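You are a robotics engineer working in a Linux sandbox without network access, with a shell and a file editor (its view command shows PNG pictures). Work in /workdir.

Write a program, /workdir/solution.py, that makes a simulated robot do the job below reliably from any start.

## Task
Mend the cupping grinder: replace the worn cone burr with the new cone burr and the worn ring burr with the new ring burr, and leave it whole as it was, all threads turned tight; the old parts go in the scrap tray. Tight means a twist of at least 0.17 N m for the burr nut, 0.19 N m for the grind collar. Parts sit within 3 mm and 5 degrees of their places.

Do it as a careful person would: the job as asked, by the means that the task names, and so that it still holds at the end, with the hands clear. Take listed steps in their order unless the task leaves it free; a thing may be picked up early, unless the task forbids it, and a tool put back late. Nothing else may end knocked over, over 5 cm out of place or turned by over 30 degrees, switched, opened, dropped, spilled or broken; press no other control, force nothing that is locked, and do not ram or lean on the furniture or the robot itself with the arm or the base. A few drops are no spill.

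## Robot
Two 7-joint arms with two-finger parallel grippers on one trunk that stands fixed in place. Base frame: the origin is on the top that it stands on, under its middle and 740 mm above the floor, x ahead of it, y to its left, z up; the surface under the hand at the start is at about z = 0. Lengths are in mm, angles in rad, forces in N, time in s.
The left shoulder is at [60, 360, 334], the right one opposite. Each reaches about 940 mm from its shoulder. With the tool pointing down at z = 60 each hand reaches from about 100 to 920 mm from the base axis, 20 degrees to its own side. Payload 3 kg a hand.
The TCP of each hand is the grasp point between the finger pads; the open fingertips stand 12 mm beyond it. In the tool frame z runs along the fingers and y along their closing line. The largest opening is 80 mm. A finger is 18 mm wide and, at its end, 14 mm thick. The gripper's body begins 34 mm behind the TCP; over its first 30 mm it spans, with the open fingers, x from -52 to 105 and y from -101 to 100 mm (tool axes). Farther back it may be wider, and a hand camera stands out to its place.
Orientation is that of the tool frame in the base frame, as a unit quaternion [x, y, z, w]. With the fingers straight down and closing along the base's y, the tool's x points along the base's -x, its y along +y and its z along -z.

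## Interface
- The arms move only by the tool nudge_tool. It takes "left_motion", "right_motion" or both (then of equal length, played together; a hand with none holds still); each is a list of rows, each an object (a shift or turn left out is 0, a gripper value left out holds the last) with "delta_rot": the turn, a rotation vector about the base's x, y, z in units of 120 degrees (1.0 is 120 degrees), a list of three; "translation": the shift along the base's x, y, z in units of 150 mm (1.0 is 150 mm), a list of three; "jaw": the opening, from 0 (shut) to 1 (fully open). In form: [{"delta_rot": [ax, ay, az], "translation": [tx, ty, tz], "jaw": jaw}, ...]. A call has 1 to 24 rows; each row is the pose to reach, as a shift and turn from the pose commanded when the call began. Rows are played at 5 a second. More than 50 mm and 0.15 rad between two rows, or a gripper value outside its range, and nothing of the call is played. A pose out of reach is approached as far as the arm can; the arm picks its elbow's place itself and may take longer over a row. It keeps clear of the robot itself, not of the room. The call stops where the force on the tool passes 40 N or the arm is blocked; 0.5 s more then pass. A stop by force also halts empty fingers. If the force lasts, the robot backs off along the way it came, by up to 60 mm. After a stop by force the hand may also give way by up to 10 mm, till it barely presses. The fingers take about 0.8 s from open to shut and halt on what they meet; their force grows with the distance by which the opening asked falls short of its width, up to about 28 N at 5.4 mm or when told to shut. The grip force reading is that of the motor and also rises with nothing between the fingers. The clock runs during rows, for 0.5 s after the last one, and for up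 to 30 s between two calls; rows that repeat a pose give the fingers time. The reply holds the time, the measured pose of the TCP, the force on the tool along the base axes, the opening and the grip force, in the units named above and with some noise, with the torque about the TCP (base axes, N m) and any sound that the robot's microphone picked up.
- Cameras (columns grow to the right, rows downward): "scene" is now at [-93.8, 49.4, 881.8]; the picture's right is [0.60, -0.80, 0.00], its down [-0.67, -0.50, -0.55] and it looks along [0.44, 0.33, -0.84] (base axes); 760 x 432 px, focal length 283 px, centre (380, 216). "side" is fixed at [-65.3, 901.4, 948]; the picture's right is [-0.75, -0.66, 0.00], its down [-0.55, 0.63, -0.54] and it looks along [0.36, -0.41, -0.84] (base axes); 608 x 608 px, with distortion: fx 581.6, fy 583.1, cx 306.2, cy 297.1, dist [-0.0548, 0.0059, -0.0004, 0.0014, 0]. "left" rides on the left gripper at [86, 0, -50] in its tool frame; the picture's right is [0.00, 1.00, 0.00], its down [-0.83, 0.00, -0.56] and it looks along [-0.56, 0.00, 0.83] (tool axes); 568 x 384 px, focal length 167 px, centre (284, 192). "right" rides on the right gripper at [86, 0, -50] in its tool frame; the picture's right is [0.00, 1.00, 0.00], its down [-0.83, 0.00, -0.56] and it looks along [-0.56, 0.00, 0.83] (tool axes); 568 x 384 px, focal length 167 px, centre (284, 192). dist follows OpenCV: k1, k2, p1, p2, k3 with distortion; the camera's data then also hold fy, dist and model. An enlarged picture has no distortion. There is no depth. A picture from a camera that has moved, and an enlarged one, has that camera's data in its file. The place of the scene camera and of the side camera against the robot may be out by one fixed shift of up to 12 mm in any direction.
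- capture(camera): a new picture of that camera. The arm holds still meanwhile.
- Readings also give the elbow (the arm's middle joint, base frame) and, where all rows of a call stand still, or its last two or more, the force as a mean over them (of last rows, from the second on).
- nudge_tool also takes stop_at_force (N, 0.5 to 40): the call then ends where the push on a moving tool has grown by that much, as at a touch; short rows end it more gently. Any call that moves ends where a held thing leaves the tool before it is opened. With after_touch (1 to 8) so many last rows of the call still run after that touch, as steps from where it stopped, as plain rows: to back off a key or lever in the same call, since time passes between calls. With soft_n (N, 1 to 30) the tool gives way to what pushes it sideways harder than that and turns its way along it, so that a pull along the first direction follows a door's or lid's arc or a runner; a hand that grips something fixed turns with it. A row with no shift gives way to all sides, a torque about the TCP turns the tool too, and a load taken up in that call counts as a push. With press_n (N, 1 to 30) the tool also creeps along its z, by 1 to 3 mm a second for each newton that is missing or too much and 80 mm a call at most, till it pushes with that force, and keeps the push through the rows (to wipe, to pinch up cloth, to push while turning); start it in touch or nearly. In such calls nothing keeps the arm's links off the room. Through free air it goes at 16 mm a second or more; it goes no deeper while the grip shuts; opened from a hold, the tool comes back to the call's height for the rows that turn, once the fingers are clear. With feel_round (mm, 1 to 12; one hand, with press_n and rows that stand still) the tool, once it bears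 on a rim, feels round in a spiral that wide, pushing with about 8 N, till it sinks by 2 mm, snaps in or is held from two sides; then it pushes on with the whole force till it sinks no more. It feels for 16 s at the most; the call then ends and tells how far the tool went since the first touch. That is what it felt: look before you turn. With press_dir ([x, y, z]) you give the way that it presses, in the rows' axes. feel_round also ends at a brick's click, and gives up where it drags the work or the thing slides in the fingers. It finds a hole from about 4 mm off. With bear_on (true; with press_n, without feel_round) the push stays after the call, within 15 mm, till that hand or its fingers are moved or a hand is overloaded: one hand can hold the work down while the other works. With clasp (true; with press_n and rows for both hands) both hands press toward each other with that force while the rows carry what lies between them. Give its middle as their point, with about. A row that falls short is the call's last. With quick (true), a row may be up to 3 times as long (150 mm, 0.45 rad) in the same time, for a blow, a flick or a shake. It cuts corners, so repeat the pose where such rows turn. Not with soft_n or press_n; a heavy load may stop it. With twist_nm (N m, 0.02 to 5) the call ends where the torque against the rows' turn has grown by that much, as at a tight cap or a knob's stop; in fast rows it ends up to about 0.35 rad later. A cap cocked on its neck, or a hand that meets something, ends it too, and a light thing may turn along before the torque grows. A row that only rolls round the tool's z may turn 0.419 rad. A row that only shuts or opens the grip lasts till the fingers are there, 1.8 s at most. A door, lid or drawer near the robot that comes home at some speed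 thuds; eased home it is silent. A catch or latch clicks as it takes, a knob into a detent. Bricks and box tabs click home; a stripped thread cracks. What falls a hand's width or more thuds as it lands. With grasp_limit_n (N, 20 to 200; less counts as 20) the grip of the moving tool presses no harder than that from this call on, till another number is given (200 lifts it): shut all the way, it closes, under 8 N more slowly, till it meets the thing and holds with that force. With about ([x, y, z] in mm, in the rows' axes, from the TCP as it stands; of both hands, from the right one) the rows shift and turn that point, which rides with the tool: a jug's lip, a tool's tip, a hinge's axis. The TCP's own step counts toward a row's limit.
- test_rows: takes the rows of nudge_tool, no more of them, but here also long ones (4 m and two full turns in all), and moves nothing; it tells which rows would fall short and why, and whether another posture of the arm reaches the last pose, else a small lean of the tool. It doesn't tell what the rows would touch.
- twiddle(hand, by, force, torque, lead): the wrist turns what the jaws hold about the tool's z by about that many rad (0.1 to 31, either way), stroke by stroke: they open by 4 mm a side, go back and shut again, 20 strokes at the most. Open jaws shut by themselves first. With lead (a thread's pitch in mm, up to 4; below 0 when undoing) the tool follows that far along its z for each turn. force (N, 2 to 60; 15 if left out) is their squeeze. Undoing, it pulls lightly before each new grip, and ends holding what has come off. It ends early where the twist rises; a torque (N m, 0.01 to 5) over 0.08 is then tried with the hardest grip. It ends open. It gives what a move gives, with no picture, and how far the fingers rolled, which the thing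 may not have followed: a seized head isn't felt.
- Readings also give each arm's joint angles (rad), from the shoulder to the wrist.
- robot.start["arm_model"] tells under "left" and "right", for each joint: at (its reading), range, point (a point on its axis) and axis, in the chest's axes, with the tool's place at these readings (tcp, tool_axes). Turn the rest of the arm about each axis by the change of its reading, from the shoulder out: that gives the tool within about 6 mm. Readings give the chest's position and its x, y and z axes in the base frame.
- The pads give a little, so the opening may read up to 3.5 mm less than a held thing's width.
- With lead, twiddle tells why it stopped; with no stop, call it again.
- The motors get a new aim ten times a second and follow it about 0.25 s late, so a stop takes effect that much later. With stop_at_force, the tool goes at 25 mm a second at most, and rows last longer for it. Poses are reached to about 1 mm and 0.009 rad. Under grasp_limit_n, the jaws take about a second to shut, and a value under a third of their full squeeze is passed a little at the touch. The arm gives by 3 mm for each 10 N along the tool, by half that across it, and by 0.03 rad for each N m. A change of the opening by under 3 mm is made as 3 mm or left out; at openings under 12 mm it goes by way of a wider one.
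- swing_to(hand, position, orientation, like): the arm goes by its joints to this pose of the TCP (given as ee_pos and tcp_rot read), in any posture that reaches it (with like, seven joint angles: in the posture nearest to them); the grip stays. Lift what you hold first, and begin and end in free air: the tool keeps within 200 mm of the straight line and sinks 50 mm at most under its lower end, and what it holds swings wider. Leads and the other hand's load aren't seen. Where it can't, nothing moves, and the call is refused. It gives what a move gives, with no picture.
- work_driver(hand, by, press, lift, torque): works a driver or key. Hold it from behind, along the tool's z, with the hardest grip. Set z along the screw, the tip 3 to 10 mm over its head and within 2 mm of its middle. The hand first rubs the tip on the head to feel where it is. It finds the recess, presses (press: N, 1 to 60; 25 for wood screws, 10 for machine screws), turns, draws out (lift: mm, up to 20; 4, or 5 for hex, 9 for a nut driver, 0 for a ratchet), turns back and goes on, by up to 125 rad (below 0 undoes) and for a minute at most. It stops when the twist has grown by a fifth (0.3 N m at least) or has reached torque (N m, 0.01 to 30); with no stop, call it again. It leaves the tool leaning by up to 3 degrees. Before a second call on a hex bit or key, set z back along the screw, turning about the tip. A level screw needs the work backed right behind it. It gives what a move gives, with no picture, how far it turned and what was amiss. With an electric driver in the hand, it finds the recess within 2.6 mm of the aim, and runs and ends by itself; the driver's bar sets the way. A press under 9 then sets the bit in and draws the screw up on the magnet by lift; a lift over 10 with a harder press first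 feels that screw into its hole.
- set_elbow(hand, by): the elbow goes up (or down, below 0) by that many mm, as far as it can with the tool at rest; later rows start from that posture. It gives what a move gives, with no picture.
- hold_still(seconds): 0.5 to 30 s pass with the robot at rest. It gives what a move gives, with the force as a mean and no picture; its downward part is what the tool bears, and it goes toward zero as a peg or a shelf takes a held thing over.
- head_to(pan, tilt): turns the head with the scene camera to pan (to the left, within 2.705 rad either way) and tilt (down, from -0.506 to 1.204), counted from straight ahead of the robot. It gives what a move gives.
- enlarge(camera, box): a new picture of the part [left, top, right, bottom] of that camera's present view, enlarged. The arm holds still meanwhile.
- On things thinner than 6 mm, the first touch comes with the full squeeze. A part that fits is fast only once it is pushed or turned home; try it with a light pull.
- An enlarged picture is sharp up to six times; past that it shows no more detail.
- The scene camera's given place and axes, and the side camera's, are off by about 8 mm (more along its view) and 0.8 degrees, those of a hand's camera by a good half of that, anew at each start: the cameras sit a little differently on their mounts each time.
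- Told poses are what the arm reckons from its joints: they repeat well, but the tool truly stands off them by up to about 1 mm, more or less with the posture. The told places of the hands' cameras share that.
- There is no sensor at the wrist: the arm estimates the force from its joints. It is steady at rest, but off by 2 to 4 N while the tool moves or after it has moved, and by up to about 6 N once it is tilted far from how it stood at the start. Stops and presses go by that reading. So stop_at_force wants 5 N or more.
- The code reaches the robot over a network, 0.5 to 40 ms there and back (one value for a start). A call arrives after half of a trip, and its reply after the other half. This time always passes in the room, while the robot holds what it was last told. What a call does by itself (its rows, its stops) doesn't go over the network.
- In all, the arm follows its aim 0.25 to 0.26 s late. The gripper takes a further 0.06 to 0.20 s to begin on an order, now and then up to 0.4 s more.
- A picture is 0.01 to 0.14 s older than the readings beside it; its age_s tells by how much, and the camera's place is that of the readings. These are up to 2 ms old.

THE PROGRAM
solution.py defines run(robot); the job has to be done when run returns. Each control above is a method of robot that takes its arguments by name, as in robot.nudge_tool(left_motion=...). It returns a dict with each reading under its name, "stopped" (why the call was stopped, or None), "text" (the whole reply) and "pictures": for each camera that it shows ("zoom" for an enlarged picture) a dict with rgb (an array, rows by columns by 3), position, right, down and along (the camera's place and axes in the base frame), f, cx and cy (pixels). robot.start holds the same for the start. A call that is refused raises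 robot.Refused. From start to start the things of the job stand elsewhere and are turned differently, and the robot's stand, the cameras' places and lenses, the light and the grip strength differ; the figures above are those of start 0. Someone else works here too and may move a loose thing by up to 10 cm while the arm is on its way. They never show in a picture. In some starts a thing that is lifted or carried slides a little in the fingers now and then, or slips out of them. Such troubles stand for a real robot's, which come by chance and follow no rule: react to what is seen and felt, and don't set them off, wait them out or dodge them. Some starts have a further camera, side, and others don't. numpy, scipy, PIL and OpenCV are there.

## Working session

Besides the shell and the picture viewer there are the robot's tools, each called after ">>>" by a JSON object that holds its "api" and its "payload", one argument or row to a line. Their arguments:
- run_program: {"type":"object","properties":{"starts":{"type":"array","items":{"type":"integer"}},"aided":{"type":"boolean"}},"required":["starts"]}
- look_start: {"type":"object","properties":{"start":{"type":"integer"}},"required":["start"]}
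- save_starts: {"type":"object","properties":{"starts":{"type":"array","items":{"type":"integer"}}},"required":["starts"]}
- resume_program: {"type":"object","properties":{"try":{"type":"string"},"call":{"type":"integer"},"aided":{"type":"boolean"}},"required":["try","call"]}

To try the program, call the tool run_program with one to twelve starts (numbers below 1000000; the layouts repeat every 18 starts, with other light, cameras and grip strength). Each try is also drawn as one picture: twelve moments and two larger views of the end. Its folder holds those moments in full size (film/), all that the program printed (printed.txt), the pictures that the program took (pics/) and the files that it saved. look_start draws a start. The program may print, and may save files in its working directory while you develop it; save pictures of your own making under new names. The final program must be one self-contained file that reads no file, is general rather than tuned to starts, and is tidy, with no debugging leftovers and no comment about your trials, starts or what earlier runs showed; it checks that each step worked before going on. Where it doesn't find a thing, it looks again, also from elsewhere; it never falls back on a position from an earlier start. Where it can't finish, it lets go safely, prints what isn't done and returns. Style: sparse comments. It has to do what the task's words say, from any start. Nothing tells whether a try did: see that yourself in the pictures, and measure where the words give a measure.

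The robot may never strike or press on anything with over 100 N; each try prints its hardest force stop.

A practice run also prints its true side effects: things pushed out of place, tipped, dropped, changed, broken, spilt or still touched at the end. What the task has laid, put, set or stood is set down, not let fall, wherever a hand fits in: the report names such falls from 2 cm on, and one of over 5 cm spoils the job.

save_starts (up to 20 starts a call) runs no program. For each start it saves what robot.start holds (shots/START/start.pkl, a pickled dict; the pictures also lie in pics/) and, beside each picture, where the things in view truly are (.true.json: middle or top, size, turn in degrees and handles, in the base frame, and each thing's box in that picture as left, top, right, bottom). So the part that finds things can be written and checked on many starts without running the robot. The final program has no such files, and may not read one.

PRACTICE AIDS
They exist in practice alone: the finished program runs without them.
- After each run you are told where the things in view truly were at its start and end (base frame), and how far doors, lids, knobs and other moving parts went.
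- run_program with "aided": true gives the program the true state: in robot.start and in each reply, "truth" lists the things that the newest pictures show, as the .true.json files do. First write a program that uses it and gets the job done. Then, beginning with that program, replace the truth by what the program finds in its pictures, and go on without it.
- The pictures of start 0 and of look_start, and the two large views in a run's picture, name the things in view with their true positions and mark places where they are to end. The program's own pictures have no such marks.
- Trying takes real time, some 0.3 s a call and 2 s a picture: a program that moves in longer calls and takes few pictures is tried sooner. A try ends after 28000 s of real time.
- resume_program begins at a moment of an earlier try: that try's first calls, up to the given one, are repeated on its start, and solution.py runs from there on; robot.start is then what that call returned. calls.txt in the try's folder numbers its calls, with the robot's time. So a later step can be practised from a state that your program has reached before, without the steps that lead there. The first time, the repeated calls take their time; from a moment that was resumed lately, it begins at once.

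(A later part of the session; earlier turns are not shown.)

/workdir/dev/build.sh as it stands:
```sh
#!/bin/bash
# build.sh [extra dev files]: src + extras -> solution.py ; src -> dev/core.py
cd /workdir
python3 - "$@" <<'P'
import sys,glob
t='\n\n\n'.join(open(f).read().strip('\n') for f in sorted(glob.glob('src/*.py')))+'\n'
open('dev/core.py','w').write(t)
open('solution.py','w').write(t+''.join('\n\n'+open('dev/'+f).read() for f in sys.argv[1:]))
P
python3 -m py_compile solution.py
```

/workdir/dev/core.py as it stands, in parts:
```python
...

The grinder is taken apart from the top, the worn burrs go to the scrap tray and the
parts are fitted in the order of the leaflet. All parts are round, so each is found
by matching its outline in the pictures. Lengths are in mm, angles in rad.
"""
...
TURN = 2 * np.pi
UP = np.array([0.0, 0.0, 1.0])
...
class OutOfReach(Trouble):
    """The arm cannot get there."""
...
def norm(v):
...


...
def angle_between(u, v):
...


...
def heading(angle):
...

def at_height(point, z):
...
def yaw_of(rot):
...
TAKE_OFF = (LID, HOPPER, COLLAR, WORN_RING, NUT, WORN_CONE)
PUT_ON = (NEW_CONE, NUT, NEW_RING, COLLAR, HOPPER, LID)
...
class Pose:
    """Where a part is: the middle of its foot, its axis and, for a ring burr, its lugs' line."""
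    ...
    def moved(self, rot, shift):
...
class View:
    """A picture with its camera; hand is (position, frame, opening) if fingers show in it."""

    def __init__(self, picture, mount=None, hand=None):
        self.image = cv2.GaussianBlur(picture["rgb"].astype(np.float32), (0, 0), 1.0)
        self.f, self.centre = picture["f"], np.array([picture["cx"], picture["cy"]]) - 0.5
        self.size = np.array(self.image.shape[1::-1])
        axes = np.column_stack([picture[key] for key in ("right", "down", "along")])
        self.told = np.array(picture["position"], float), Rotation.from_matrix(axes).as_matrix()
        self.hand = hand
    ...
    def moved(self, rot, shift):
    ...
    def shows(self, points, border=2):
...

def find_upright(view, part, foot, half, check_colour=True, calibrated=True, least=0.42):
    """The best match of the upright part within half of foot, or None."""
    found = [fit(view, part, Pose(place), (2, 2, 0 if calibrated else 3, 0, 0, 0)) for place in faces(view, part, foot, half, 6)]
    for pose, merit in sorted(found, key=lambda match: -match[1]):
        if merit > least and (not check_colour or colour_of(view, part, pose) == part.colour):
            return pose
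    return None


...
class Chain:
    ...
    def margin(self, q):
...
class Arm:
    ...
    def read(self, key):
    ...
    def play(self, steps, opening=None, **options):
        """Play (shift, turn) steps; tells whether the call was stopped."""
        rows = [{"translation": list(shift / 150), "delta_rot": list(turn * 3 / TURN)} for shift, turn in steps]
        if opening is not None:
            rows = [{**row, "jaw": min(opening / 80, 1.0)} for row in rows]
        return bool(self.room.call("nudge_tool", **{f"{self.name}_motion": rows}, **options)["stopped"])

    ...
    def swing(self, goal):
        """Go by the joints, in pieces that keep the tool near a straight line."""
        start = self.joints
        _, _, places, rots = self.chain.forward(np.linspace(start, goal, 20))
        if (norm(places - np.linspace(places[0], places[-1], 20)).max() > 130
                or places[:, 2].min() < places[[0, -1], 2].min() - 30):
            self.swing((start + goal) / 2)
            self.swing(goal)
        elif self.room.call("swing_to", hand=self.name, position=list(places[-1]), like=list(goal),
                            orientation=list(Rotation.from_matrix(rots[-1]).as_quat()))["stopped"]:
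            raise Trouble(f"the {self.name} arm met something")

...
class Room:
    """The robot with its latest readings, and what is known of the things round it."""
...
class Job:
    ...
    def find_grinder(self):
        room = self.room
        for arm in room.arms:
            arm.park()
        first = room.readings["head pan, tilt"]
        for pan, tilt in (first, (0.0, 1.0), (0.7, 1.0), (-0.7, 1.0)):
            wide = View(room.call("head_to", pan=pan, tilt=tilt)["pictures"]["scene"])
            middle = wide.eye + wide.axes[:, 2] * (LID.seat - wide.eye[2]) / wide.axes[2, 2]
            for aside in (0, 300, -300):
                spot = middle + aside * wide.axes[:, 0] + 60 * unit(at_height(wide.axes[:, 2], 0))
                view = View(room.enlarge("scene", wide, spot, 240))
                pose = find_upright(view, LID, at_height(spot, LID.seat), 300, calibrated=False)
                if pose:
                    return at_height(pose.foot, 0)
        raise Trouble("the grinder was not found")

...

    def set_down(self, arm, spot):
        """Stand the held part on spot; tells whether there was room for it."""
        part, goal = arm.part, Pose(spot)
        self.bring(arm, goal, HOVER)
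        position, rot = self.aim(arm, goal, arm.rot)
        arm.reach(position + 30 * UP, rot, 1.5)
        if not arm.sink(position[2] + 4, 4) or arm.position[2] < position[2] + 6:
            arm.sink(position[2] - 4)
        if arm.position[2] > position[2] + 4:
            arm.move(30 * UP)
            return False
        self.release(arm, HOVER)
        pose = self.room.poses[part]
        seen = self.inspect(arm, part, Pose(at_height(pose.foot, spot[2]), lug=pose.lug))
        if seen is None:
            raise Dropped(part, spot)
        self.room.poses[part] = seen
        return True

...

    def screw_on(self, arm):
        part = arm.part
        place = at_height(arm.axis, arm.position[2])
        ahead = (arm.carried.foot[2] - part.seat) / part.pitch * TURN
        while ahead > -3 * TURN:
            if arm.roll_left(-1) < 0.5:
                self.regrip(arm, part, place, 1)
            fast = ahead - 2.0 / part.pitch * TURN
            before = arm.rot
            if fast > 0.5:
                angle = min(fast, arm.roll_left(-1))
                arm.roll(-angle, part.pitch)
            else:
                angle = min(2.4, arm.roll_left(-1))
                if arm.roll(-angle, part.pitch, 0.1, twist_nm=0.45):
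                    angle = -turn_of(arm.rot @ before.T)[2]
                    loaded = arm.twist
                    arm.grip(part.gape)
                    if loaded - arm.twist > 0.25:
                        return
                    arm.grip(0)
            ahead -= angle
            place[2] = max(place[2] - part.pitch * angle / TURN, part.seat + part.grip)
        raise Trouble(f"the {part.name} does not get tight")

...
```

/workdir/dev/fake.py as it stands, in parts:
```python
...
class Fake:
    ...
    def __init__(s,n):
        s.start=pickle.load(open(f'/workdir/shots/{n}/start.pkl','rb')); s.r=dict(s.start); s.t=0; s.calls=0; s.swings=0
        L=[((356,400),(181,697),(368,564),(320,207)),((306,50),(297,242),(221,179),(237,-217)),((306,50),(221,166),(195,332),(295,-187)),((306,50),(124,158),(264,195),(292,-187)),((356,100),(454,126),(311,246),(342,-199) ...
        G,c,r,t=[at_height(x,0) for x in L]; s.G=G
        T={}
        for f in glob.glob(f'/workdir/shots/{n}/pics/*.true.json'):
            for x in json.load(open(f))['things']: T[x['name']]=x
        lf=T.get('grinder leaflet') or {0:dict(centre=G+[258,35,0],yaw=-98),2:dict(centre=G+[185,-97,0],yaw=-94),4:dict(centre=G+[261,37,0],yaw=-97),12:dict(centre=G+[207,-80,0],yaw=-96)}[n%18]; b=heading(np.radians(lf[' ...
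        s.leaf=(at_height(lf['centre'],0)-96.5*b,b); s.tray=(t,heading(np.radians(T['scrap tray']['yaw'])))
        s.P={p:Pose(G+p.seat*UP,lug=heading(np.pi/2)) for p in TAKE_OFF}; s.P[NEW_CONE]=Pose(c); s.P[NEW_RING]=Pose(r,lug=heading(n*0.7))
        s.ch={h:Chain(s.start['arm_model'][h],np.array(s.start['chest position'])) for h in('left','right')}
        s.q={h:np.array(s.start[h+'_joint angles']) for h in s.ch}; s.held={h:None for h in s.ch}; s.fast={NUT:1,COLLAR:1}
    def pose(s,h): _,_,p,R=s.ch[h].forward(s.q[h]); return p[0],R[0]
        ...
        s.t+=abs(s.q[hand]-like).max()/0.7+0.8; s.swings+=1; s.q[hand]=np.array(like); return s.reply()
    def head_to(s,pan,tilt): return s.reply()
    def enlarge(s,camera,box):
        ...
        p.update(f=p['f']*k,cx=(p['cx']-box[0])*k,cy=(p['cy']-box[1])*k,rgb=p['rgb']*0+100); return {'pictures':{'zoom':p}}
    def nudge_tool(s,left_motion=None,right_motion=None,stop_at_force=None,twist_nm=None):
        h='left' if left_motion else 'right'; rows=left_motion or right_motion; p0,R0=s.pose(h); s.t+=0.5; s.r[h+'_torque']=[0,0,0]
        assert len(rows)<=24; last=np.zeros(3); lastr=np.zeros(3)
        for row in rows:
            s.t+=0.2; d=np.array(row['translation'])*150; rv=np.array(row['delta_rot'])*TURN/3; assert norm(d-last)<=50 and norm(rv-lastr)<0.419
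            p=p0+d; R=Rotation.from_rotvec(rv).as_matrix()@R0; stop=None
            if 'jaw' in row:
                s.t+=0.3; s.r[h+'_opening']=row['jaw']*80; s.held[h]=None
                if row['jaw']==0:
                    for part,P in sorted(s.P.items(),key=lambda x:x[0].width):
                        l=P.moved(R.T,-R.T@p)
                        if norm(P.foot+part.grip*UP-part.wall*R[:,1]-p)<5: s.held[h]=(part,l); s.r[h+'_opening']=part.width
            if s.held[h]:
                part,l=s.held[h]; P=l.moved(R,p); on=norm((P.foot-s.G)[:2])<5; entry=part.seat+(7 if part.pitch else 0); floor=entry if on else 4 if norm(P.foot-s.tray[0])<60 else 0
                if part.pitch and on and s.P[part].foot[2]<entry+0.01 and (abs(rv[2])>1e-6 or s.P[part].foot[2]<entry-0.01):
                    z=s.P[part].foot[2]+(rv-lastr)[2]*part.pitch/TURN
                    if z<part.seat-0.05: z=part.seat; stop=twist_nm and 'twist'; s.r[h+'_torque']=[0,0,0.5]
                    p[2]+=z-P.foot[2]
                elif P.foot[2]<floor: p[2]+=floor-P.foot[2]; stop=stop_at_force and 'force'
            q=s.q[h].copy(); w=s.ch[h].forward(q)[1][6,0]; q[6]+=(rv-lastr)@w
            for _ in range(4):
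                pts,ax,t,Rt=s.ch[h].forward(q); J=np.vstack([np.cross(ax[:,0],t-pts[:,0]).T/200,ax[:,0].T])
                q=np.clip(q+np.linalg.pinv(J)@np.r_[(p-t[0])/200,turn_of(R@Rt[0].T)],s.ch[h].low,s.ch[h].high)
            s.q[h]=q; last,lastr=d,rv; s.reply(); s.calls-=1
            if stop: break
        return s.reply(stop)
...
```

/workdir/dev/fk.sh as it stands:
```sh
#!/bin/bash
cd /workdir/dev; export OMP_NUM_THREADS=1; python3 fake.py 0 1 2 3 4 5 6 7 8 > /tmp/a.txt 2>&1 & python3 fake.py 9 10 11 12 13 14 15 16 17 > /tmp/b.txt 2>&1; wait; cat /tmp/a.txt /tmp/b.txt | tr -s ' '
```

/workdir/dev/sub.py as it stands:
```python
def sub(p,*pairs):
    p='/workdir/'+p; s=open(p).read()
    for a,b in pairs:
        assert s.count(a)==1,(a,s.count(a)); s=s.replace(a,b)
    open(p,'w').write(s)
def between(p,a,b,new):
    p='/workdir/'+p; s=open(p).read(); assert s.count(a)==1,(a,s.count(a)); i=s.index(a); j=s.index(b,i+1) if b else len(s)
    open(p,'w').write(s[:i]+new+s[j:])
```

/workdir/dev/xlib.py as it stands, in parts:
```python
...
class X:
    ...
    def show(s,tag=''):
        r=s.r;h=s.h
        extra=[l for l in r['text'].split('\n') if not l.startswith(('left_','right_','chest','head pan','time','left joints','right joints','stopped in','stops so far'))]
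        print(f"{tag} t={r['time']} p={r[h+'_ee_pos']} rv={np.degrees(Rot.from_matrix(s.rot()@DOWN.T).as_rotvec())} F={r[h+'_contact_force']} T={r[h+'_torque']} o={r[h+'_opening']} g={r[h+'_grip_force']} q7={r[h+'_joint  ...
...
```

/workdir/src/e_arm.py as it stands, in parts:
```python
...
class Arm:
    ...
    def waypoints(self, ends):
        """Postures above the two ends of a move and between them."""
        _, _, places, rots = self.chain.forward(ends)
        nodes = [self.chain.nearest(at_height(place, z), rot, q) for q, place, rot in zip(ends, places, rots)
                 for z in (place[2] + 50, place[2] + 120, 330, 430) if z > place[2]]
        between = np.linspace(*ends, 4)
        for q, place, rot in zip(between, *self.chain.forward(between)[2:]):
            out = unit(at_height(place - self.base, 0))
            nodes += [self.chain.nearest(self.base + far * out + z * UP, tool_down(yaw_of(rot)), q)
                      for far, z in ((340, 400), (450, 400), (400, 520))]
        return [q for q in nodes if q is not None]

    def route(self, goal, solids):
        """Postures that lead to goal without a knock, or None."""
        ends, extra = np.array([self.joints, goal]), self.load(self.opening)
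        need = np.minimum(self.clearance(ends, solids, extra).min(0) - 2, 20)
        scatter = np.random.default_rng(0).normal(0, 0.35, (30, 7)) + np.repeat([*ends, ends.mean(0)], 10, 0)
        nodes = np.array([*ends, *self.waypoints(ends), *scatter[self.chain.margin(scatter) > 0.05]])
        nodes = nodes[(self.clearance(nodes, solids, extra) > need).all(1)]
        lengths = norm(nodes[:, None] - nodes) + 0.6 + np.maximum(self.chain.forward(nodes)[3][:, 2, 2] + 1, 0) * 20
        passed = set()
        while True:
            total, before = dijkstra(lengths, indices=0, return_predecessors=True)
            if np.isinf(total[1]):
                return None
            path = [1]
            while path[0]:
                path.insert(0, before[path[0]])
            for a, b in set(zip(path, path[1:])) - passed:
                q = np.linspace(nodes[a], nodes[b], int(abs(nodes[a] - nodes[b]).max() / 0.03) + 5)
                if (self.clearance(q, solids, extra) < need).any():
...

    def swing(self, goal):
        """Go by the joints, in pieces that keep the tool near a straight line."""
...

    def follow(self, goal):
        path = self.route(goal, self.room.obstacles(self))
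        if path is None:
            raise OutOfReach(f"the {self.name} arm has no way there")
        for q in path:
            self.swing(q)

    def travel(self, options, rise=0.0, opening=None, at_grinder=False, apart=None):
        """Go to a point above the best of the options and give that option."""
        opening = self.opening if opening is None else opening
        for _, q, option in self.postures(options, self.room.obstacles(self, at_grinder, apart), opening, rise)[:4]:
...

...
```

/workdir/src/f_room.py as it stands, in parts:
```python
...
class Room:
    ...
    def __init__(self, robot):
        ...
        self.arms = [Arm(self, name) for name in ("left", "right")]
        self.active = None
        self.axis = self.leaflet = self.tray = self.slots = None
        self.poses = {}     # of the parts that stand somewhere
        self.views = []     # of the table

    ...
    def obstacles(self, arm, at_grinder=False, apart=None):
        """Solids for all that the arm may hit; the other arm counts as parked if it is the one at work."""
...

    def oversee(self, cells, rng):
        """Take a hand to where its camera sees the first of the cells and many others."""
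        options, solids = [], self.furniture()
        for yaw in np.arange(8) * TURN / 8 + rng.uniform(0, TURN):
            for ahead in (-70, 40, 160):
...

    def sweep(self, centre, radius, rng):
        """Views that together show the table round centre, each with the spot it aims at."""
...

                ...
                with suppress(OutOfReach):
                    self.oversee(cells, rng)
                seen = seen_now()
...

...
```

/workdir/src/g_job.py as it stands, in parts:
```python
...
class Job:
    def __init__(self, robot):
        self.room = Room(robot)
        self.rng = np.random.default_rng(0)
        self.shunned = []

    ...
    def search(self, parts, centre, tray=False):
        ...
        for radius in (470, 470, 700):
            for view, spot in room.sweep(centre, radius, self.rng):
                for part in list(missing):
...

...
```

```bash
cd /workdir/dev; python3 - <<'E'
from sub import *
sub('src/e_arm.py',("""    def route(self, goal, solids):
        \"\"\"Postures that lead to goal without a knock, or None.\"\"\"""","""    def route(self, goal, solids, gap, scatter):
        \"\"\"Postures that lead to goal and keep that gap, or None; scatter adds so many chance ones to choose from.\"\"\""""),
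(".min(0) - 2, 20)",".min(0) - 2, gap)"),
("""        scatter = np.random.default_rng(0).normal(0, 0.35, (30, 7)) + np.repeat([*ends, ends.mean(0)], 10, 0)
        nodes = np.array([*ends, *self.waypoints(ends), *scatter[self.chain.margin(scatter) > 0.05]])
""","""        chance = np.linspace(*ends, scatter) + self.room.rng.normal(0, 0.35, (scatter, 7))
        nodes = np.array([*ends, *(q for q in [*self.waypoints(ends), *chance] if self.chain.margin(q) > 0.025)])
"""),
("""                      for far, z in ((340, 400), (450, 400), (400, 520))]
""","""                      for far, z in ((340, 400), (450, 400), (400, 520))]
            nodes += [q - lift * np.eye(7)[1] for lift in (0.25, 0.5)]
"""))
between('src/e_arm.py',"    def follow(","    def travel(",'''    def follow(self, goal):
        for gap, scatter in ((20, 0), (10, 20), (4, 60)):
            path = self.route(goal, self.room.obstacles(self), gap, scatter)
            if path is not None:
                for q in path:
                    self.swing(q)
                return
        raise OutOfReach(f"the {self.name} arm has no way there")

''')
sub('src/f_room.py',("        self.active = None\n","        self.active = None\n        self.rng = np.random.default_rng(0)\n"),("def oversee(self, cells, rng)","def oversee(self, cells)"),("+ rng.uniform","+ self.rng.uniform"),("def sweep(self, centre, radius, rng)","def sweep(self, centre, radius)"),("self.oversee(cells, rng)","self.oversee(cells)"))
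sub('src/g_job.py',("        self.rng = np.random.default_rng(0)\n",""),("room.sweep(centre, radius, self.rng)","room.sweep(centre, radius)"))
E
./build.sh; ./fk.sh
```

```text
0 OK t=589 calls=383 swings=78 cpu=23 survey t=30 views=7 lid:l [336 720] hopper:r [496 100] collar:l [456 640] ring:l [333 187] nut:l [456 540] cone:l [311 235] cone:l nut:l ring:l collar:l hopper:l lid:l
1 OK t=616 calls=391 swings=87 cpu=27 survey t=59 views=5 lid:r [ 446 -190] hopper:r [ 326 -110] collar:r [166 110] ring:l [ 218 -201] nut:l [186 -70] cone:l [ 252 -242] cone:r nut:rF ring:r collar:r hopper:r lid:r
2 OK t=633 calls=405 swings=88 cpu=35 survey t=59 views=4 lid:r [326 270] hopper:r [186 -70] collar:r [166 110] ring:r [ 301 -209] nut:r [326 -70] cone:r [ 296 -157] cone:r nut:r ring:rL [226 190] ring:r collar:r hopper:r lid:r
3 OK t=613 calls=391 swings=89 cpu=30 survey t=59 views=3 lid:r [286 310] hopper:r [186 -70] collar:r [ 426 -210] ring:r [ 284 -208] nut:r [326 -70] cone:r [ 301 -158] cone:r nut:r ring:r collar:r hopper:l lid:lF
4 OK t=571 calls=383 swings=78 cpu=29 survey t=58 views=6 lid:r [216 -60] hopper:r [ 536 -180] collar:r [396 -60] ring:r [ 351 -178] nut:r [196 180] cone:r [ 329 -226] cone:r nut:r ring:r collar:r hopper:r lid:r
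5 OK t=613 calls=408 swings=89 cpu=34 survey t=58 views=6 lid:r [256 -80] hopper:r [ 536 -160] collar:r [416 -60] ring:r [ 382 -218] nut:r [356 240] cone:r [ 405 -265] cone:r nut:r ring:lLF [396 260] ring:r collar:r hopper:r lid:r
6 OK t=595 calls=385 swings=80 cpu=28 survey t=57 views=5 lid:l [376 260] hopper:l [ 356 -160] collar:l [216 -60] ring:l [ 210 -180] nut:l [336 160] cone:l [ 229 -230] cone:lF nut:l ring:l collar:l hopper:l lid:l
7 OK t=598 calls=394 swings=85 cpu=26 survey t=58 views=10 lid:r [ 416 -140] hopper:r [216 -40] collar:r [276 240] ring:r [ 212 -193] nut:r [196 160] cone:l [ 217 -245] cone:lF nut:r ring:r collar:r hopper:r lid:r
8 OK t=593 calls=381 swings=77 cpu=27 survey t=59 views=5 lid:r [ 306 -110] hopper:r [426 230] collar:r [166 150] ring:l [ 203 -231] nut:l [186 -70] cone:l [ 174 -274] cone:r nut:rF ring:r collar:r hopper:r lid:r
9 OK t=587 calls=378 swings=78 cpu=26 survey t=57 views=2 lid:l [356 160] hopper:l [ 416 -220] collar:l [476 220] ring:l [ 291 -173] nut:l [216 -60] cone:l [ 283 -225] cone:lF nut:l ring:l collar:l hopper:l lid:l
10 OK t=568 calls=368 swings=67 cpu=26 survey t=58 views=1 lid:l [ 416 -300] hopper:l [ 436 -140] collar:l [ 236 -220] ring:l [ 321 -163] nut:l [216 -80] cone:l [ 341 -211] cone:l nut:l ring:lF collar:l hopper:l lid:l
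11 OK t=618 calls=413 swings=88 cpu=31 survey t=64 views=12 lid:r [236 20] hopper:r [156 160] collar:r [356 60] ring:r [407 -54] nut:r [ 276 -100] cone:r [ 412 -106] cone:lF nut:l ring:lLF [396 380] ring:l collar:r hopper:r lid:r
12 OK t=569 calls=372 swings=68 cpu=29 survey t=57 views=4 lid:r [316 160] hopper:r [ 376 -140] collar:r [276 280] ring:r [ 270 -265] nut:r [196 80] cone:r [ 302 -224] cone:r nut:r ring:r collar:r hopper:r lid:r
13 OK t=678 calls=437 swings=114 cpu=51 survey t=62 views=10 lid:r [ 256 -110] hopper:r [256 190] collar:r [136 190] ring:l [ 153 -236] nut:r [ 396 -250] cone:l [ 123 -193] cone:lF nut:l ring:rL [ 396 -250] ring:r collar:r hopper:r lid:rF
14 OK t=589 calls=379 swings=77 cpu=27 survey t=58 views=2 lid:r [416 210] hopper:r [256 -90] collar:r [396 -90] ring:l [ 369 -244] nut:l [496 330] cone:l [ 337 -203] cone:lF nut:l ring:lF collar:l hopper:l lid:l
15 OK t=617 calls=407 swings=86 cpu=33 survey t=58 views=7 lid:r [356 260] hopper:r [216 -40] collar:r [396 -60] ring:r [ 284 -221] nut:r [196 160] cone:r [ 292 -169] cone:r nut:r ring:lLF [516 320] ring:l collar:l hopper:l lid:lF
16 OK t=702 calls=447 swings=111 cpu=42 survey t=56 views=9 lid:r [126 170] hopper:r [326 30] collar:r [226 30] ring:r [253 166] nut:r [346 230] cone:r [243 114] cone:lF [366 190] cone:r nut:r ring:l [346 230] ring:r collar:r hopper:r lid:r
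17 OK t=590 calls=394 swings=81 cpu=28 survey t=64 views=13 lid:r [306 -10] hopper:r [186 30] collar:r [ 366 -170] ring:r [ 238 -174] nut:r [326 270] cone:r [ 257 -124] cone:r nut:r ring:r collar:r hopper:r lid:r
```

```bash
cd /workdir/dev; cat > aid.py <<'E'
import pickle, time, traceback
np.set_printoptions(precision=2, suppress=True, linewidth=200)
OVERRIDE = True
D = dict(n=0, truth=[], rec=[], known={}, t0=time.time())
PARTS = {p.name: p for p in TAKE_OFF + PUT_ON}
def f1(v): return '[' + ' '.join('%.1f' % x for x in v) + ']'
def f2(v): return '[' + ' '.join('%.2f' % x for x in v) + ']'
_call = Room.call
def call(self, control, **a):
    D['n'] += 1; D['room'] = self
    try: r = _call(self, control, **a)
    except Trouble as e:
        print(f"  #{D['n']} REFUSED {e}"); raise
    if 'pictures' in r and r['pictures']:
        D['truth'] = r.get('truth') or []
        for t in D['truth']: D['known'][t['name']] = t
    if control in ('nudge_tool', 'swing_to'):
        h = a.get('hand') or ('left' if 'left_motion' in a else 'right'); arm = [x for x in self.arms if x.name == h][0]
        extra = [l for l in r['text'].split('\n') if l and not l.startswith(('left_', 'right_', 'chest', 'head pan', 'time', 'left joints', 'right joints', 'stopped in', 'stops so far'))]
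        if control == 'swing_to': what = 'swing e=' + f1(arm.position - a['position']) + ' dq=%.2f' % abs(arm.joints - a['like']).max()
        else:
            rows = a[h + '_motion']; x = rows[-1]
            what = f"n{len(rows)} d={f1(np.array(x['translation'])*150)} rz={x['delta_rot'][2]*TURN/3:.2f}" + (f" jaw={x['jaw']*80:.0f}" if 'jaw' in x else '') + ''.join(f' {k}={v}' for k, v in a.items() if 'motion' not in k)
        print(f"  #{D['n']} t={r['time']:.0f} {h[0]} {what} p={f1(arm.position)} yaw={yaw_of(arm.rot):.2f} tilt={angle_between(arm.rot[:,2],-UP):.3f} F={f1(arm.read('contact_force'))} Tz={arm.twist:.2f} o={arm.opening} m={arm.chain.margin(arm.joints):.2f}",
              'STOP ' + r['stopped'][:90] if r['stopped'] else '', ' | '.join(extra)[:200])
    return r
Room.call = call
_init = View.__init__
def init(self, picture, mount=None, hand=None):
    _init(self, picture, mount, hand); self.n, self.truth, self.mount = D['n'], D['truth'], mount
    self.cam = D['room'].active.name if hand is not None else 'scene'
View.__init__ = init
def tr(view, name): return next((t for t in view.truth if t['name'] == name), None)
def rec(kind, view, **k): D['rec'].append(dict(kind=kind, n=view.n, cam=view.cam, hand=view.hand, mount=view.mount, truth=view.truth, known=dict(D['known']), **k))
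def pd(p): return (p.foot.copy(), p.axis.copy(), p.lug.copy())
def say(t): return 'not listed' if t is None else f"{t['centre']} yaw={t['yaw']} tilt={t['tilt']}"
_up = find_upright
def find_upright(view, part, foot, half, *a, **k):
    r = _up(view, part, foot, half, *a, **k); t = tr(view, part.name)
    rec('upright', view, part=part.name, foot=foot.copy(), half=half, a=a, k=k)
    T = at_height(t['centre'], t['centre'][2] - part.height / 2) if t else None
    if r or t: print(f"  V{view.n} {part.name} half={half} got={f1(r.foot) if r else None} truth={say(t)} err={f1(r.foot - T) if r and t else ''}")
    if not OVERRIDE or D.get('cal'): 
        if r or not OVERRIDE: return r
    if t is None: return None if half > 50 else r
    if abs(T - foot)[:2].max() < half and t['tilt'] < 8 and view.shows(T + part.face * UP, 10):
        return r if r and norm((r.foot - T)[:2]) < 1.2 else Pose(at_height(T, foot[2]))
_lugs = find_lugs
def find_lugs(view, part, pose):
    r = _lugs(view, part, pose); t = tr(view, part.name); rec('lugs', view, part=part.name, pose=pd(pose))
    print(f"  V{view.n} lugs {np.degrees(np.arctan2(r[0].lug[1], r[0].lug[0])) % 180:.0f} k={r[1]:.1f} truth={t and t['yaw'] % 180}")
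    return (Pose(pose.foot, pose.axis, heading(np.radians(t['yaw']))), 9) if OVERRIDE and t else r
_held = find_held
def find_held(view, part, pose):
    r = _held(view, part, pose); t = tr(view, part.name); rec('held', view, part=part.name, pose=pd(pose)); R = view.hand[1]
    mid = lambda p: p.foot + p.axis * part.height / 2
    off = (t['centre'] - mid(pose)) if t else np.zeros(3)
    print(f"  V{view.n} held {part.name} moved={f1((mid(r[0]) - mid(pose)) @ R)} tilt={np.degrees(r[0].tilt):.1f} (was {np.degrees(pose.tilt):.1f}) s={r[1]:.2f} truth moved={f1(off @ R)} {say(t)} lug={np.degrees(np.arctan2(pose.lug[1], pose.lug[0])):.0f}")
    if OVERRIDE: return (pose.moved(np.eye(3), off) if norm(off) > 1.8 else pose), 1
    return r
_slots = find_slots
def find_slots(view, axis):
    r = _slots(view, axis); rec('slots', view, axis=axis); print(f"  V{view.n} slots", r)
    return heading(np.pi / 2) if OVERRIDE else r
_tray = find_tray
def find_tray(view, near, half):
    r = _tray(view, near, half); t = tr(view, 'scrap tray'); rec('tray', view, near=near, half=half)
    if r or t: print(f"  V{view.n} tray", r and (f1(r[0]), round(np.degrees(np.arctan2(r[1][1], r[1][0]))) % 180), t and (t['top'], t['yaw'] % 180))
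    if OVERRIDE: return (at_height(t['top'], 0), heading(np.radians(t['yaw']))) if t and view.shows(np.array(t['top']), 30) else None
    return r
_leaf = find_leaflet
def find_leaflet(view, axis):
    r = _leaf(view, axis); t = D['known'].get('grinder leaflet'); rec('leaflet', view, axis=axis)
    print(f"  V{view.n} leaflet", r and (f1(r[0] + 96.5 * r[1]), round(np.degrees(np.arctan2(r[1][1], r[1][0]))) - 90), say(t))
    return r
_mount = solve_mount
def solve_mount(views, part, pose):
    r = _mount(views, part, pose); t = D['known'].get(part.name)
    print(f"  MOUNT {f2(r[0] * [1, 1, 1, 100, 100, 100])} at={f2(r[1].foot)} truth={say(t)} err={r[2]:.2f} views={[v.n for v, _ in views]}")
    D['rec'].append(dict(kind='mount', ns=[v.n for v, _ in views], part=part.name, mount=r[0], cam=views[0][0].cam, known=dict(D['known'])))
    if OVERRIDE and norm((r[1].foot - t['centre'])[:2]) > 1.2: return r[0], Pose(at_height(t['centre'], pose.foot[2])), r[2]
    return r
def traced(name):
    f = getattr(Job, name)
    def g(self, *a, **k):
        print(f"{name} {[getattr(x, 'name', None) or (f1(x) if isinstance(x, np.ndarray) else '') for x in a]} #{D['n']} real={time.time() - D['t0']:.0f} cpu={time.process_time():.0f}")
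        D['cal'] = name == 'calibrate'
        try: return f(self, *a, **k)
        finally: D['cal'] = False
    setattr(Job, name, g)
for _n in ('calibrate', 'search', 'take', 'set_down', 'insert', 'screw_on', 'unscrew', 'remove', 'scrap', 'install'): traced(_n)
_run = run
def run(robot):
    try: _run(robot); print('FINISHED', D['n'], 'real', round(time.time() - D['t0']))
    except Exception as e:
        print(''.join(traceback.format_exc().split('\n', 1)[1:])[-900:]); print('FAILED', D['n'], repr(e))
    pickle.dump(D['rec'], open('rec.pkl', 'wb'))
E
./build.sh aid.py
```

```text
(no output)
```

>>> {"api": "run_program", "payload": {
  "starts": [19,22,25,26,29,34],
  "aided": true
}}

```text
start 19: the program ran to its end; ended at 12 s after 5 calls; force stops 0; side effects: none; picture: runs/013_start19/film.png
truly, at the start (base frame, mm): new cone burr middle [297.0, 242.0, 11.0], turned 117.0 degrees; new ring burr middle [221.0, 179.0, 11.0], turned -25.0 degrees; bean hopper middle [306.0, 50.0, 196.0], turned -90.0 degrees; hopper lid middle [306.0, 50.0, 245.0], turned -90.0 degrees; grind collar middle [306.0, 50.0, 144.0], turned -90.0 degrees; scrap tray top [237.0, -217.0, 4.0], turned -59.0 degrees; grinder leaflet middle [522.0, 153.0, 133.0], turned -100.0 degrees
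truly, at the end (base frame, mm): new cone burr middle [297.0, 242.0, 11.0], turned 117.0 degrees; new ring burr middle [221.0, 179.0, 11.0], turned -25.0 degrees; bean hopper middle [306.0, 50.0, 196.0], turned -90.0 degrees; hopper lid middle [306.0, 50.0, 245.0], turned -90.0 degrees; grind collar middle [306.0, 50.0, 144.0], turned -90.0 degrees; scrap tray top [237.0, -217.0, 4.0], turned -59.0 degrees
  #1 t=3 l swing e=[0.8 -0.8 0.3] dq=0.03 p=[369.7 743.3 495.8] yaw=0.60 tilt=0.004 F=[0.3 2.8 -0.4] Tz=-0.03 o=80.0 m=1.15  
  #2 t=6 l swing e=[0.4 0.5 -0.1] dq=0.07 p=[-140.0 798.6 485.9] yaw=1.20 tilt=0.002 F=[-0.6 0.3 -0.3] Tz=0.04 o=80.0 m=0.94  
  #3 t=9 r swing e=[-1.1 -0.4 0.5] dq=0.04 p=[397.3 -733.4 458.1] yaw=-0.60 tilt=0.006 F=[-0.1 1.9 -2.1] Tz=-0.11 o=80.0 m=1.08  
  #4 t=11 r swing e=[-0.6 -0.1 -0.0] dq=0.08 p=[-141.1 -797.7 486.0] yaw=-1.20 tilt=0.004 F=[-0.7 0.7 1.2] Tz=0.12 o=80.0 m=0.94  
  File "solution.py", line 1365, in run
    try: _run(robot); print('FINISHED', D['n'], 'real', round(time.time() - D['t0']))
         ~~~~^^^^^^^
  File "solution.py", line 1269, in run
    Job(robot).work()
    ~~~~~~~~~~~~~~~^^
  File "solution.py", line 1260, in work
    self.survey()
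    ~~~~~~~~~~~^^
  File "solution.py", line 991, in survey
    self.set_axis(self.find_grinder(), TAKE_OFF)
                  ~~~~~~~~~~~~~~~~~^^
  File "solution.py", line 935, in find_grinder
    wide = View(room.call("head_to", pan=pan, tilt=tilt)["pictures"]["scene"])
                ~~~~~~~~~~~~~~~~~~~~~~~~~~~~~~~~~~~~~~~~~~~~~~~~~~~~^^^^^^^^^
KeyError: 'scene'

FAILED 5 KeyError('scene')

start 22: the program ran to its end; ended at 12 s after 5 calls; force stops 0; side effects: none; picture: runs/013_start22/film.png
truly, at the start (base frame, mm): new cone burr middle [454.0, 126.0, 11.0], turned -130.0 degrees; new ring burr middle [311.0, 246.0, 11.0], turned 123.0 degrees; bean hopper middle [356.0, 100.0, 196.0], turned -90.0 degrees; hopper lid middle [356.0, 100.0, 245.0], turned -90.0 degrees; grind collar middle [356.0, 100.0, 144.0], turned -90.0 degrees; scrap tray top [342.0, -199.0, 4.0], turned -114.0 degrees; grinder leaflet middle [622.0, 138.0, 133.0], turned -97.0 degrees
truly, at the end (base frame, mm): new cone burr middle [454.0, 126.0, 11.0], turned -130.0 degrees; new ring burr middle [311.0, 246.0, 11.0], turned 123.0 degrees; bean hopper middle [356.0, 100.0, 196.0], turned -90.0 degrees; hopper lid middle [356.0, 100.0, 245.0], turned -90.0 degrees; grind collar middle [356.0, 100.0, 144.0], turned -90.0 degrees; scrap tray top [342.0, -199.0, 4.0], turned -114.0 degrees
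  #1 t=3 l swing e=[-0.2 0.3 0.3] dq=0.04 p=[359.2 711.8 458.4] yaw=0.59 tilt=0.006 F=[0.0 0.7 1.4] Tz=-0.09 o=80.0 m=0.95  
  #2 t=5 l swing e=[-0.1 -0.5 0.2] dq=0.11 p=[-140.6 797.4 486.4] yaw=1.20 tilt=0.002 F=[1.3 0.2 1.8] Tz=0.01 o=80.0 m=0.98  
  #3 t=8 r swing e=[1.0 1.1 -0.1] dq=0.04 p=[404.5 -741.2 470.5] yaw=-0.59 tilt=0.007 F=[0.5 0.5 0.0] Tz=-0.03 o=80.0 m=1.15  
  #4 t=11 r swing e=[0.1 -0.5 0.0] dq=0.08 p=[-140.3 -798.3 486.3] yaw=-1.20 tilt=0.006 F=[0.3 0.0 0.2] Tz=0.22 o=80.0 m=0.94  
  File "solution.py", line 1365, in run
    try: _run(robot); print('FINISHED', D['n'], 'real', round(time.time() - D['t0']))
         ~~~~^^^^^^^
  File "solution.py", line 1269, in run
    Job(robot).work()
    ~~~~~~~~~~~~~~~^^
  File "solution.py", line 1260, in work
    self.survey()
    ~~~~~~~~~~~^^
  File "solution.py", line 991, in survey
    self.set_axis(self.find_grinder(), TAKE_OFF)
                  ~~~~~~~~~~~~~~~~~^^
  File "solution.py", line 935, in find_grinder
    wide = View(room.call("head_to", pan=pan, tilt=tilt)["pictures"]["scene"])
                ~~~~~~~~~~~~~~~~~~~~~~~~~~~~~~~~~~~~~~~~~~~~~~~~~~~~^^^^^^^^^
KeyError: 'scene'

FAILED 5 KeyError('scene')

start 25: the program ran to its end; ended at 12 s after 5 calls; force stops 0; side effects: none; picture: runs/013_start25/film.png
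truly, at the start (base frame, mm): new cone burr middle [353.0, 357.0, 11.0], turned -109.0 degrees; new ring burr middle [371.0, 287.0, 11.0], turned 148.0 degrees; bean hopper middle [356.0, 100.0, 196.0], turned -90.0 degrees; hopper lid middle [356.0, 100.0, 245.0], turned -90.0 degrees; grind collar middle [356.0, 100.0, 144.0], turned -90.0 degrees; scrap tray top [219.0, -216.0, 4.0], turned -93.0 degrees; grinder leaflet middle [582.0, 185.0, 133.0], turned -95.0 degrees
truly, at the end (base frame, mm): new cone burr middle [353.0, 357.0, 11.0], turned -109.0 degrees; new ring burr middle [371.0, 287.0, 11.0], turned 148.0 degrees; bean hopper middle [356.0, 100.0, 196.0], turned -90.0 degrees; hopper lid middle [356.0, 100.0, 245.0], turned -90.0 degrees; grind collar middle [356.0, 100.0, 144.0], turned -90.0 degrees; scrap tray top [219.0, -216.0, 4.0], turned -93.0 degrees
  #1 t=3 l swing e=[-0.1 0.5 0.1] dq=0.03 p=[318.4 706.3 489.9] yaw=0.60 tilt=0.003 F=[0.6 -0.8 -0.2] Tz=-0.05 o=80.0 m=0.96  
  #2 t=6 l swing e=[0.4 -0.0 -0.3] dq=0.07 p=[-140.1 797.9 485.8] yaw=1.20 tilt=0.004 F=[-0.2 0.5 0.5] Tz=0.01 o=80.0 m=0.93  
  #3 t=8 r swing e=[-0.1 -0.1 -0.1] dq=0.10 p=[437.8 -720.1 483.5] yaw=-0.60 tilt=0.006 F=[-0.2 0.1 -0.9] Tz=-0.06 o=80.0 m=1.22  
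  #4 t=11 r swing e=[-0.2 0.9 -0.4] dq=0.08 p=[-140.7 -796.8 485.7] yaw=-1.20 tilt=0.006 F=[0.2 -0.5 -0.6] Tz=-0.15 o=80.0 m=0.95  
  File "solution.py", line 1365, in run
    try: _run(robot); print('FINISHED', D['n'], 'real', round(time.time() - D['t0']))
         ~~~~^^^^^^^
  File "solution.py", line 1269, in run
    Job(robot).work()
    ~~~~~~~~~~~~~~~^^
  File "solution.py", line 1260, in work
    self.survey()
    ~~~~~~~~~~~^^
  File "solution.py", line 991, in survey
    self.set_axis(self.find_grinder(), TAKE_OFF)
                  ~~~~~~~~~~~~~~~~~^^
  File "solution.py", line 935, in find_grinder
    wide = View(room.call("head_to", pan=pan, tilt=tilt)["pictures"]["scene"])
                ~~~~~~~~~~~~~~~~~~~~~~~~~~~~~~~~~~~~~~~~~~~~~~~~~~~~^^^^^^^^^
KeyError: 'scene'

FAILED 5 KeyError('scene')

start 26: the program ran to its end; ended at 12 s after 5 calls; force stops 0; side effects: none; picture: runs/013_start26/film.png
truly, at the start (base frame, mm): new cone burr middle [303.0, 245.0, 11.0], turned 163.0 degrees; new ring burr middle [204.0, 256.0, 11.0], turned 71.0 degrees; bean hopper middle [306.0, 50.0, 196.0], turned -90.0 degrees; hopper lid middle [306.0, 50.0, 245.0], turned -90.0 degrees; grind collar middle [306.0, 50.0, 144.0], turned -90.0 degrees; scrap tray top [191.0, -250.0, 4.0], turned -124.0 degrees; grinder leaflet middle [508.0, -74.0, 133.0], turned -81.0 degrees
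truly, at the end (base frame, mm): new cone burr middle [303.0, 245.0, 11.0], turned 163.0 degrees; new ring burr middle [204.0, 256.0, 11.0], turned 71.0 degrees; bean hopper middle [306.0, 50.0, 196.0], turned -90.0 degrees; hopper lid middle [306.0, 50.0, 245.0], turned -90.0 degrees; grind collar middle [306.0, 50.0, 144.0], turned -90.0 degrees; scrap tray top [191.0, -250.0, 4.0], turned -124.0 degrees
  #1 t=3 l swing e=[0.9 -0.7 -0.3] dq=0.06 p=[362.6 748.7 495.1] yaw=0.60 tilt=0.003 F=[-0.4 1.5 0.3] Tz=0.12 o=79.9 m=1.15  
  #2 t=6 l swing e=[0.1 -0.6 0.3] dq=0.08 p=[-140.1 797.3 486.3] yaw=1.20 tilt=0.003 F=[-0.2 0.8 -0.6] Tz=-0.01 o=79.9 m=0.94  
  #3 t=8 r swing e=[-0.5 -0.2 0.2] dq=0.02 p=[384.0 -752.7 485.8] yaw=-0.60 tilt=0.002 F=[1.4 0.4 -0.2] Tz=-0.03 o=79.9 m=1.17  
  #4 t=11 r swing e=[-0.6 -0.3 0.2] dq=0.08 p=[-140.8 -798.1 486.1] yaw=-1.20 tilt=0.004 F=[0.4 -1.4 0.8] Tz=0.05 o=79.9 m=0.94  
  File "solution.py", line 1365, in run
    try: _run(robot); print('FINISHED', D['n'], 'real', round(time.time() - D['t0']))
         ~~~~^^^^^^^
  File "solution.py", line 1269, in run
    Job(robot).work()
    ~~~~~~~~~~~~~~~^^
  File "solution.py", line 1260, in work
    self.survey()
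    ~~~~~~~~~~~^^
  File "solution.py", line 991, in survey
    self.set_axis(self.find_grinder(), TAKE_OFF)
                  ~~~~~~~~~~~~~~~~~^^
  File "solution.py", line 935, in find_grinder
    wide = View(room.call("head_to", pan=pan, tilt=tilt)["pictures"]["scene"])
                ~~~~~~~~~~~~~~~~~~~~~~~~~~~~~~~~~~~~~~~~~~~~~~~~~~~~^^^^^^^^^
KeyError: 'scene'

FAILED 5 KeyError('scene')

start 29: the program ran to its end; ended at 14 s after 6 calls; force stops 0; side effects: none; picture: runs/013_start29/film.png
truly, at the start (base frame, mm): new cone burr middle [313.0, 521.0, 11.0], turned 172.0 degrees; new ring burr middle [97.0, 481.0, 11.0], turned -171.0 degrees; bean hopper middle [356.0, 200.0, 196.0], turned -90.0 degrees; hopper lid middle [356.0, 200.0, 245.0], turned -90.0 degrees; grind collar middle [356.0, 200.0, 144.0], turned -90.0 degrees; scrap tray top [414.0, -77.0, 4.0], turned -92.0 degrees; grinder leaflet middle [600.0, 121.0, 133.0], turned -92.0 degrees
truly, at the end (base frame, mm): new cone burr middle [313.0, 521.0, 11.0], turned 172.0 degrees; new ring burr middle [97.0, 481.0, 11.0], turned -171.0 degrees; bean hopper middle [356.0, 200.0, 196.0], turned -90.0 degrees; hopper lid middle [356.0, 200.0, 245.0], turned -90.0 degrees; grind collar middle [356.0, 200.0, 144.0], turned -90.0 degrees; scrap tray top [414.0, -77.0, 4.0], turned -92.0 degrees
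  #1 t=2 l swing e=[-0.6 0.2 0.4] dq=0.01 p=[210.1 712.8 480.9] yaw=0.61 tilt=0.008 F=[0.8 0.2 0.8] Tz=0.15 o=80.0 m=0.81  
  #2 t=4 l swing e=[-0.7 -0.1 0.3] dq=0.07 p=[-141.0 797.7 486.5] yaw=1.20 tilt=0.002 F=[0.7 -0.4 1.0] Tz=-0.07 o=80.0 m=0.93  
  #3 t=7 r swing e=[-0.4 1.3 -0.4] dq=0.29 p=[628.0 -305.1 445.4] yaw=-0.30 tilt=0.003 F=[0.9 0.5 0.5] Tz=0.04 o=80.0 m=1.29  
  #4 t=9 r swing e=[-0.8 0.9 -0.6] dq=0.10 p=[505.3 -666.7 461.4] yaw=-0.60 tilt=0.002 F=[-0.4 0.1 -1.4] Tz=0.09 o=80.0 m=1.22  
  #5 t=13 r swing e=[0.6 0.0 0.2] dq=0.08 p=[-139.7 -798.0 486.4] yaw=-1.20 tilt=0.003 F=[2.0 1.3 -2.1] Tz=0.04 o=80.0 m=0.94  
  File "solution.py", line 1365, in run
    try: _run(robot); print('FINISHED', D['n'], 'real', round(time.time() - D['t0']))
         ~~~~^^^^^^^
  File "solution.py", line 1269, in run
    Job(robot).work()
    ~~~~~~~~~~~~~~~^^
  File "solution.py", line 1260, in work
    self.survey()
    ~~~~~~~~~~~^^
  File "solution.py", line 991, in survey
    self.set_axis(self.find_grinder(), TAKE_OFF)
                  ~~~~~~~~~~~~~~~~~^^
  File "solution.py", line 935, in find_grinder
    wide = View(room.call("head_to", pan=pan, tilt=tilt)["pictures"]["scene"])
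                ~~~~~~~~~~~~~~~~~~~~~~~~~~~~~~~~~~~~~~~~~~~~~~~~~~~~^^^^^^^^^
KeyError: 'scene'

FAILED 6 KeyError('scene')

start 34: the program ran to its end; ended at 12 s after 5 calls; force stops 0; side effects: none; picture: runs/013_start34/film.png
truly, at the start (base frame, mm): new cone burr middle [50.0, 661.0, 11.0], turned -1.0 degrees; new ring burr middle [374.0, 550.0, 11.0], turned -20.0 degrees; bean hopper middle [306.0, 350.0, 196.0], turned -90.0 degrees; hopper lid middle [306.0, 350.0, 245.0], turned -90.0 degrees; grind collar middle [306.0, 350.0, 144.0], turned -90.0 degrees; scrap tray top [249.0, 144.0, 4.0], turned -101.0 degrees
truly, at the end (base frame, mm): new cone burr middle [50.0, 661.0, 11.0], turned -1.0 degrees; new ring burr middle [374.0, 550.0, 11.0], turned -20.0 degrees; bean hopper middle [306.0, 350.0, 196.0], turned -90.0 degrees; hopper lid middle [306.0, 350.0, 245.0], turned -90.0 degrees; grind collar middle [306.0, 350.0, 144.0], turned -90.0 degrees; scrap tray top [249.0, 144.0, 4.0], turned -101.0 degrees
  #1 t=3 l swing e=[-0.3 0.1 -0.0] dq=0.08 p=[-140.7 798.0 486.2] yaw=1.20 tilt=0.004 F=[-1.2 -0.7 1.4] Tz=-0.10 o=79.9 m=0.94  
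  #2 t=5 r swing e=[0.4 -1.3 0.1] dq=0.07 p=[585.0 -272.1 490.8] yaw=-0.30 tilt=0.004 F=[-2.0 -0.2 -0.9] Tz=0.09 o=79.9 m=1.27  
  #3 t=8 r swing e=[0.7 0.5 -0.1] dq=0.02 p=[499.0 -630.5 490.0] yaw=-0.60 tilt=0.002 F=[-0.3 -0.6 -0.7] Tz=0.04 o=79.9 m=1.21  
  #4 t=11 r swing e=[0.1 -0.2 0.2] dq=0.07 p=[-140.2 -797.9 486.4] yaw=-1.20 tilt=0.003 F=[0.1 -0.4 -1.0] Tz=-0.02 o=79.9 m=0.94  
  File "solution.py", line 1365, in run
    try: _run(robot); print('FINISHED', D['n'], 'real', round(time.time() - D['t0']))
         ~~~~^^^^^^^
  File "solution.py", line 1269, in run
    Job(robot).work()
    ~~~~~~~~~~~~~~~^^
  File "solution.py", line 1260, in work
    self.survey()
    ~~~~~~~~~~~^^
  File "solution.py", line 991, in survey
    self.set_axis(self.find_grinder(), TAKE_OFF)
                  ~~~~~~~~~~~~~~~~~^^
  File "solution.py", line 935, in find_grinder
    wide = View(room.call("head_to", pan=pan, tilt=tilt)["pictures"]["scene"])
                ~~~~~~~~~~~~~~~~~~~~~~~~~~~~~~~~~~~~~~~~~~~~~~~~~~~~^^^^^^^^^
KeyError: 'scene'

FAILED 5 KeyError('scene')
```

```bash
cd /workdir/dev; python3 - <<'E'
from sub import *
sub('src/g_job.py',("""            wide = View(room.call("head_to", pan=pan, tilt=tilt)["pictures"]["scene"])
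""","""            room.call("head_to", pan=pan, tilt=tilt)
            wide = View(room.call("capture", camera="scene")["pictures"]["scene"])
"""))
sub('dev/fake.py',("    def head_to(","    def capture(s,camera): return {'pictures':s.start['pictures']}\n    def head_to("))
sub('dev/aid.py',("OVERRIDE = True\n","OVERRIDE = True\nimport builtins\nLOG = open('log.txt', 'w', buffering=1)\ndef print(*a): builtins.print(*a, file=LOG)\n"),
("print('FINISHED', D['n'], 'real', round(time.time() - D['t0']))","builtins.print('FINISHED', D['n'], 'real', round(time.time() - D['t0']))"),
("print('FAILED', D['n'], repr(e))","builtins.print('FAILED', D['n'], repr(e))"))
E
./build.sh aid.py; python3 fake.py 7 | tail -1
```

```text
7 OK t=598 calls=394 swings=85 cpu=25 survey t=58 views=10 lid:r [ 416 -140] hopper:r [216 -40] collar:r [276 240] ring:r [ 212 -193] nut:r [196 160] cone:l [ 217 -245] cone:lF nut:r ring:r collar:r hopper:r lid:r
```

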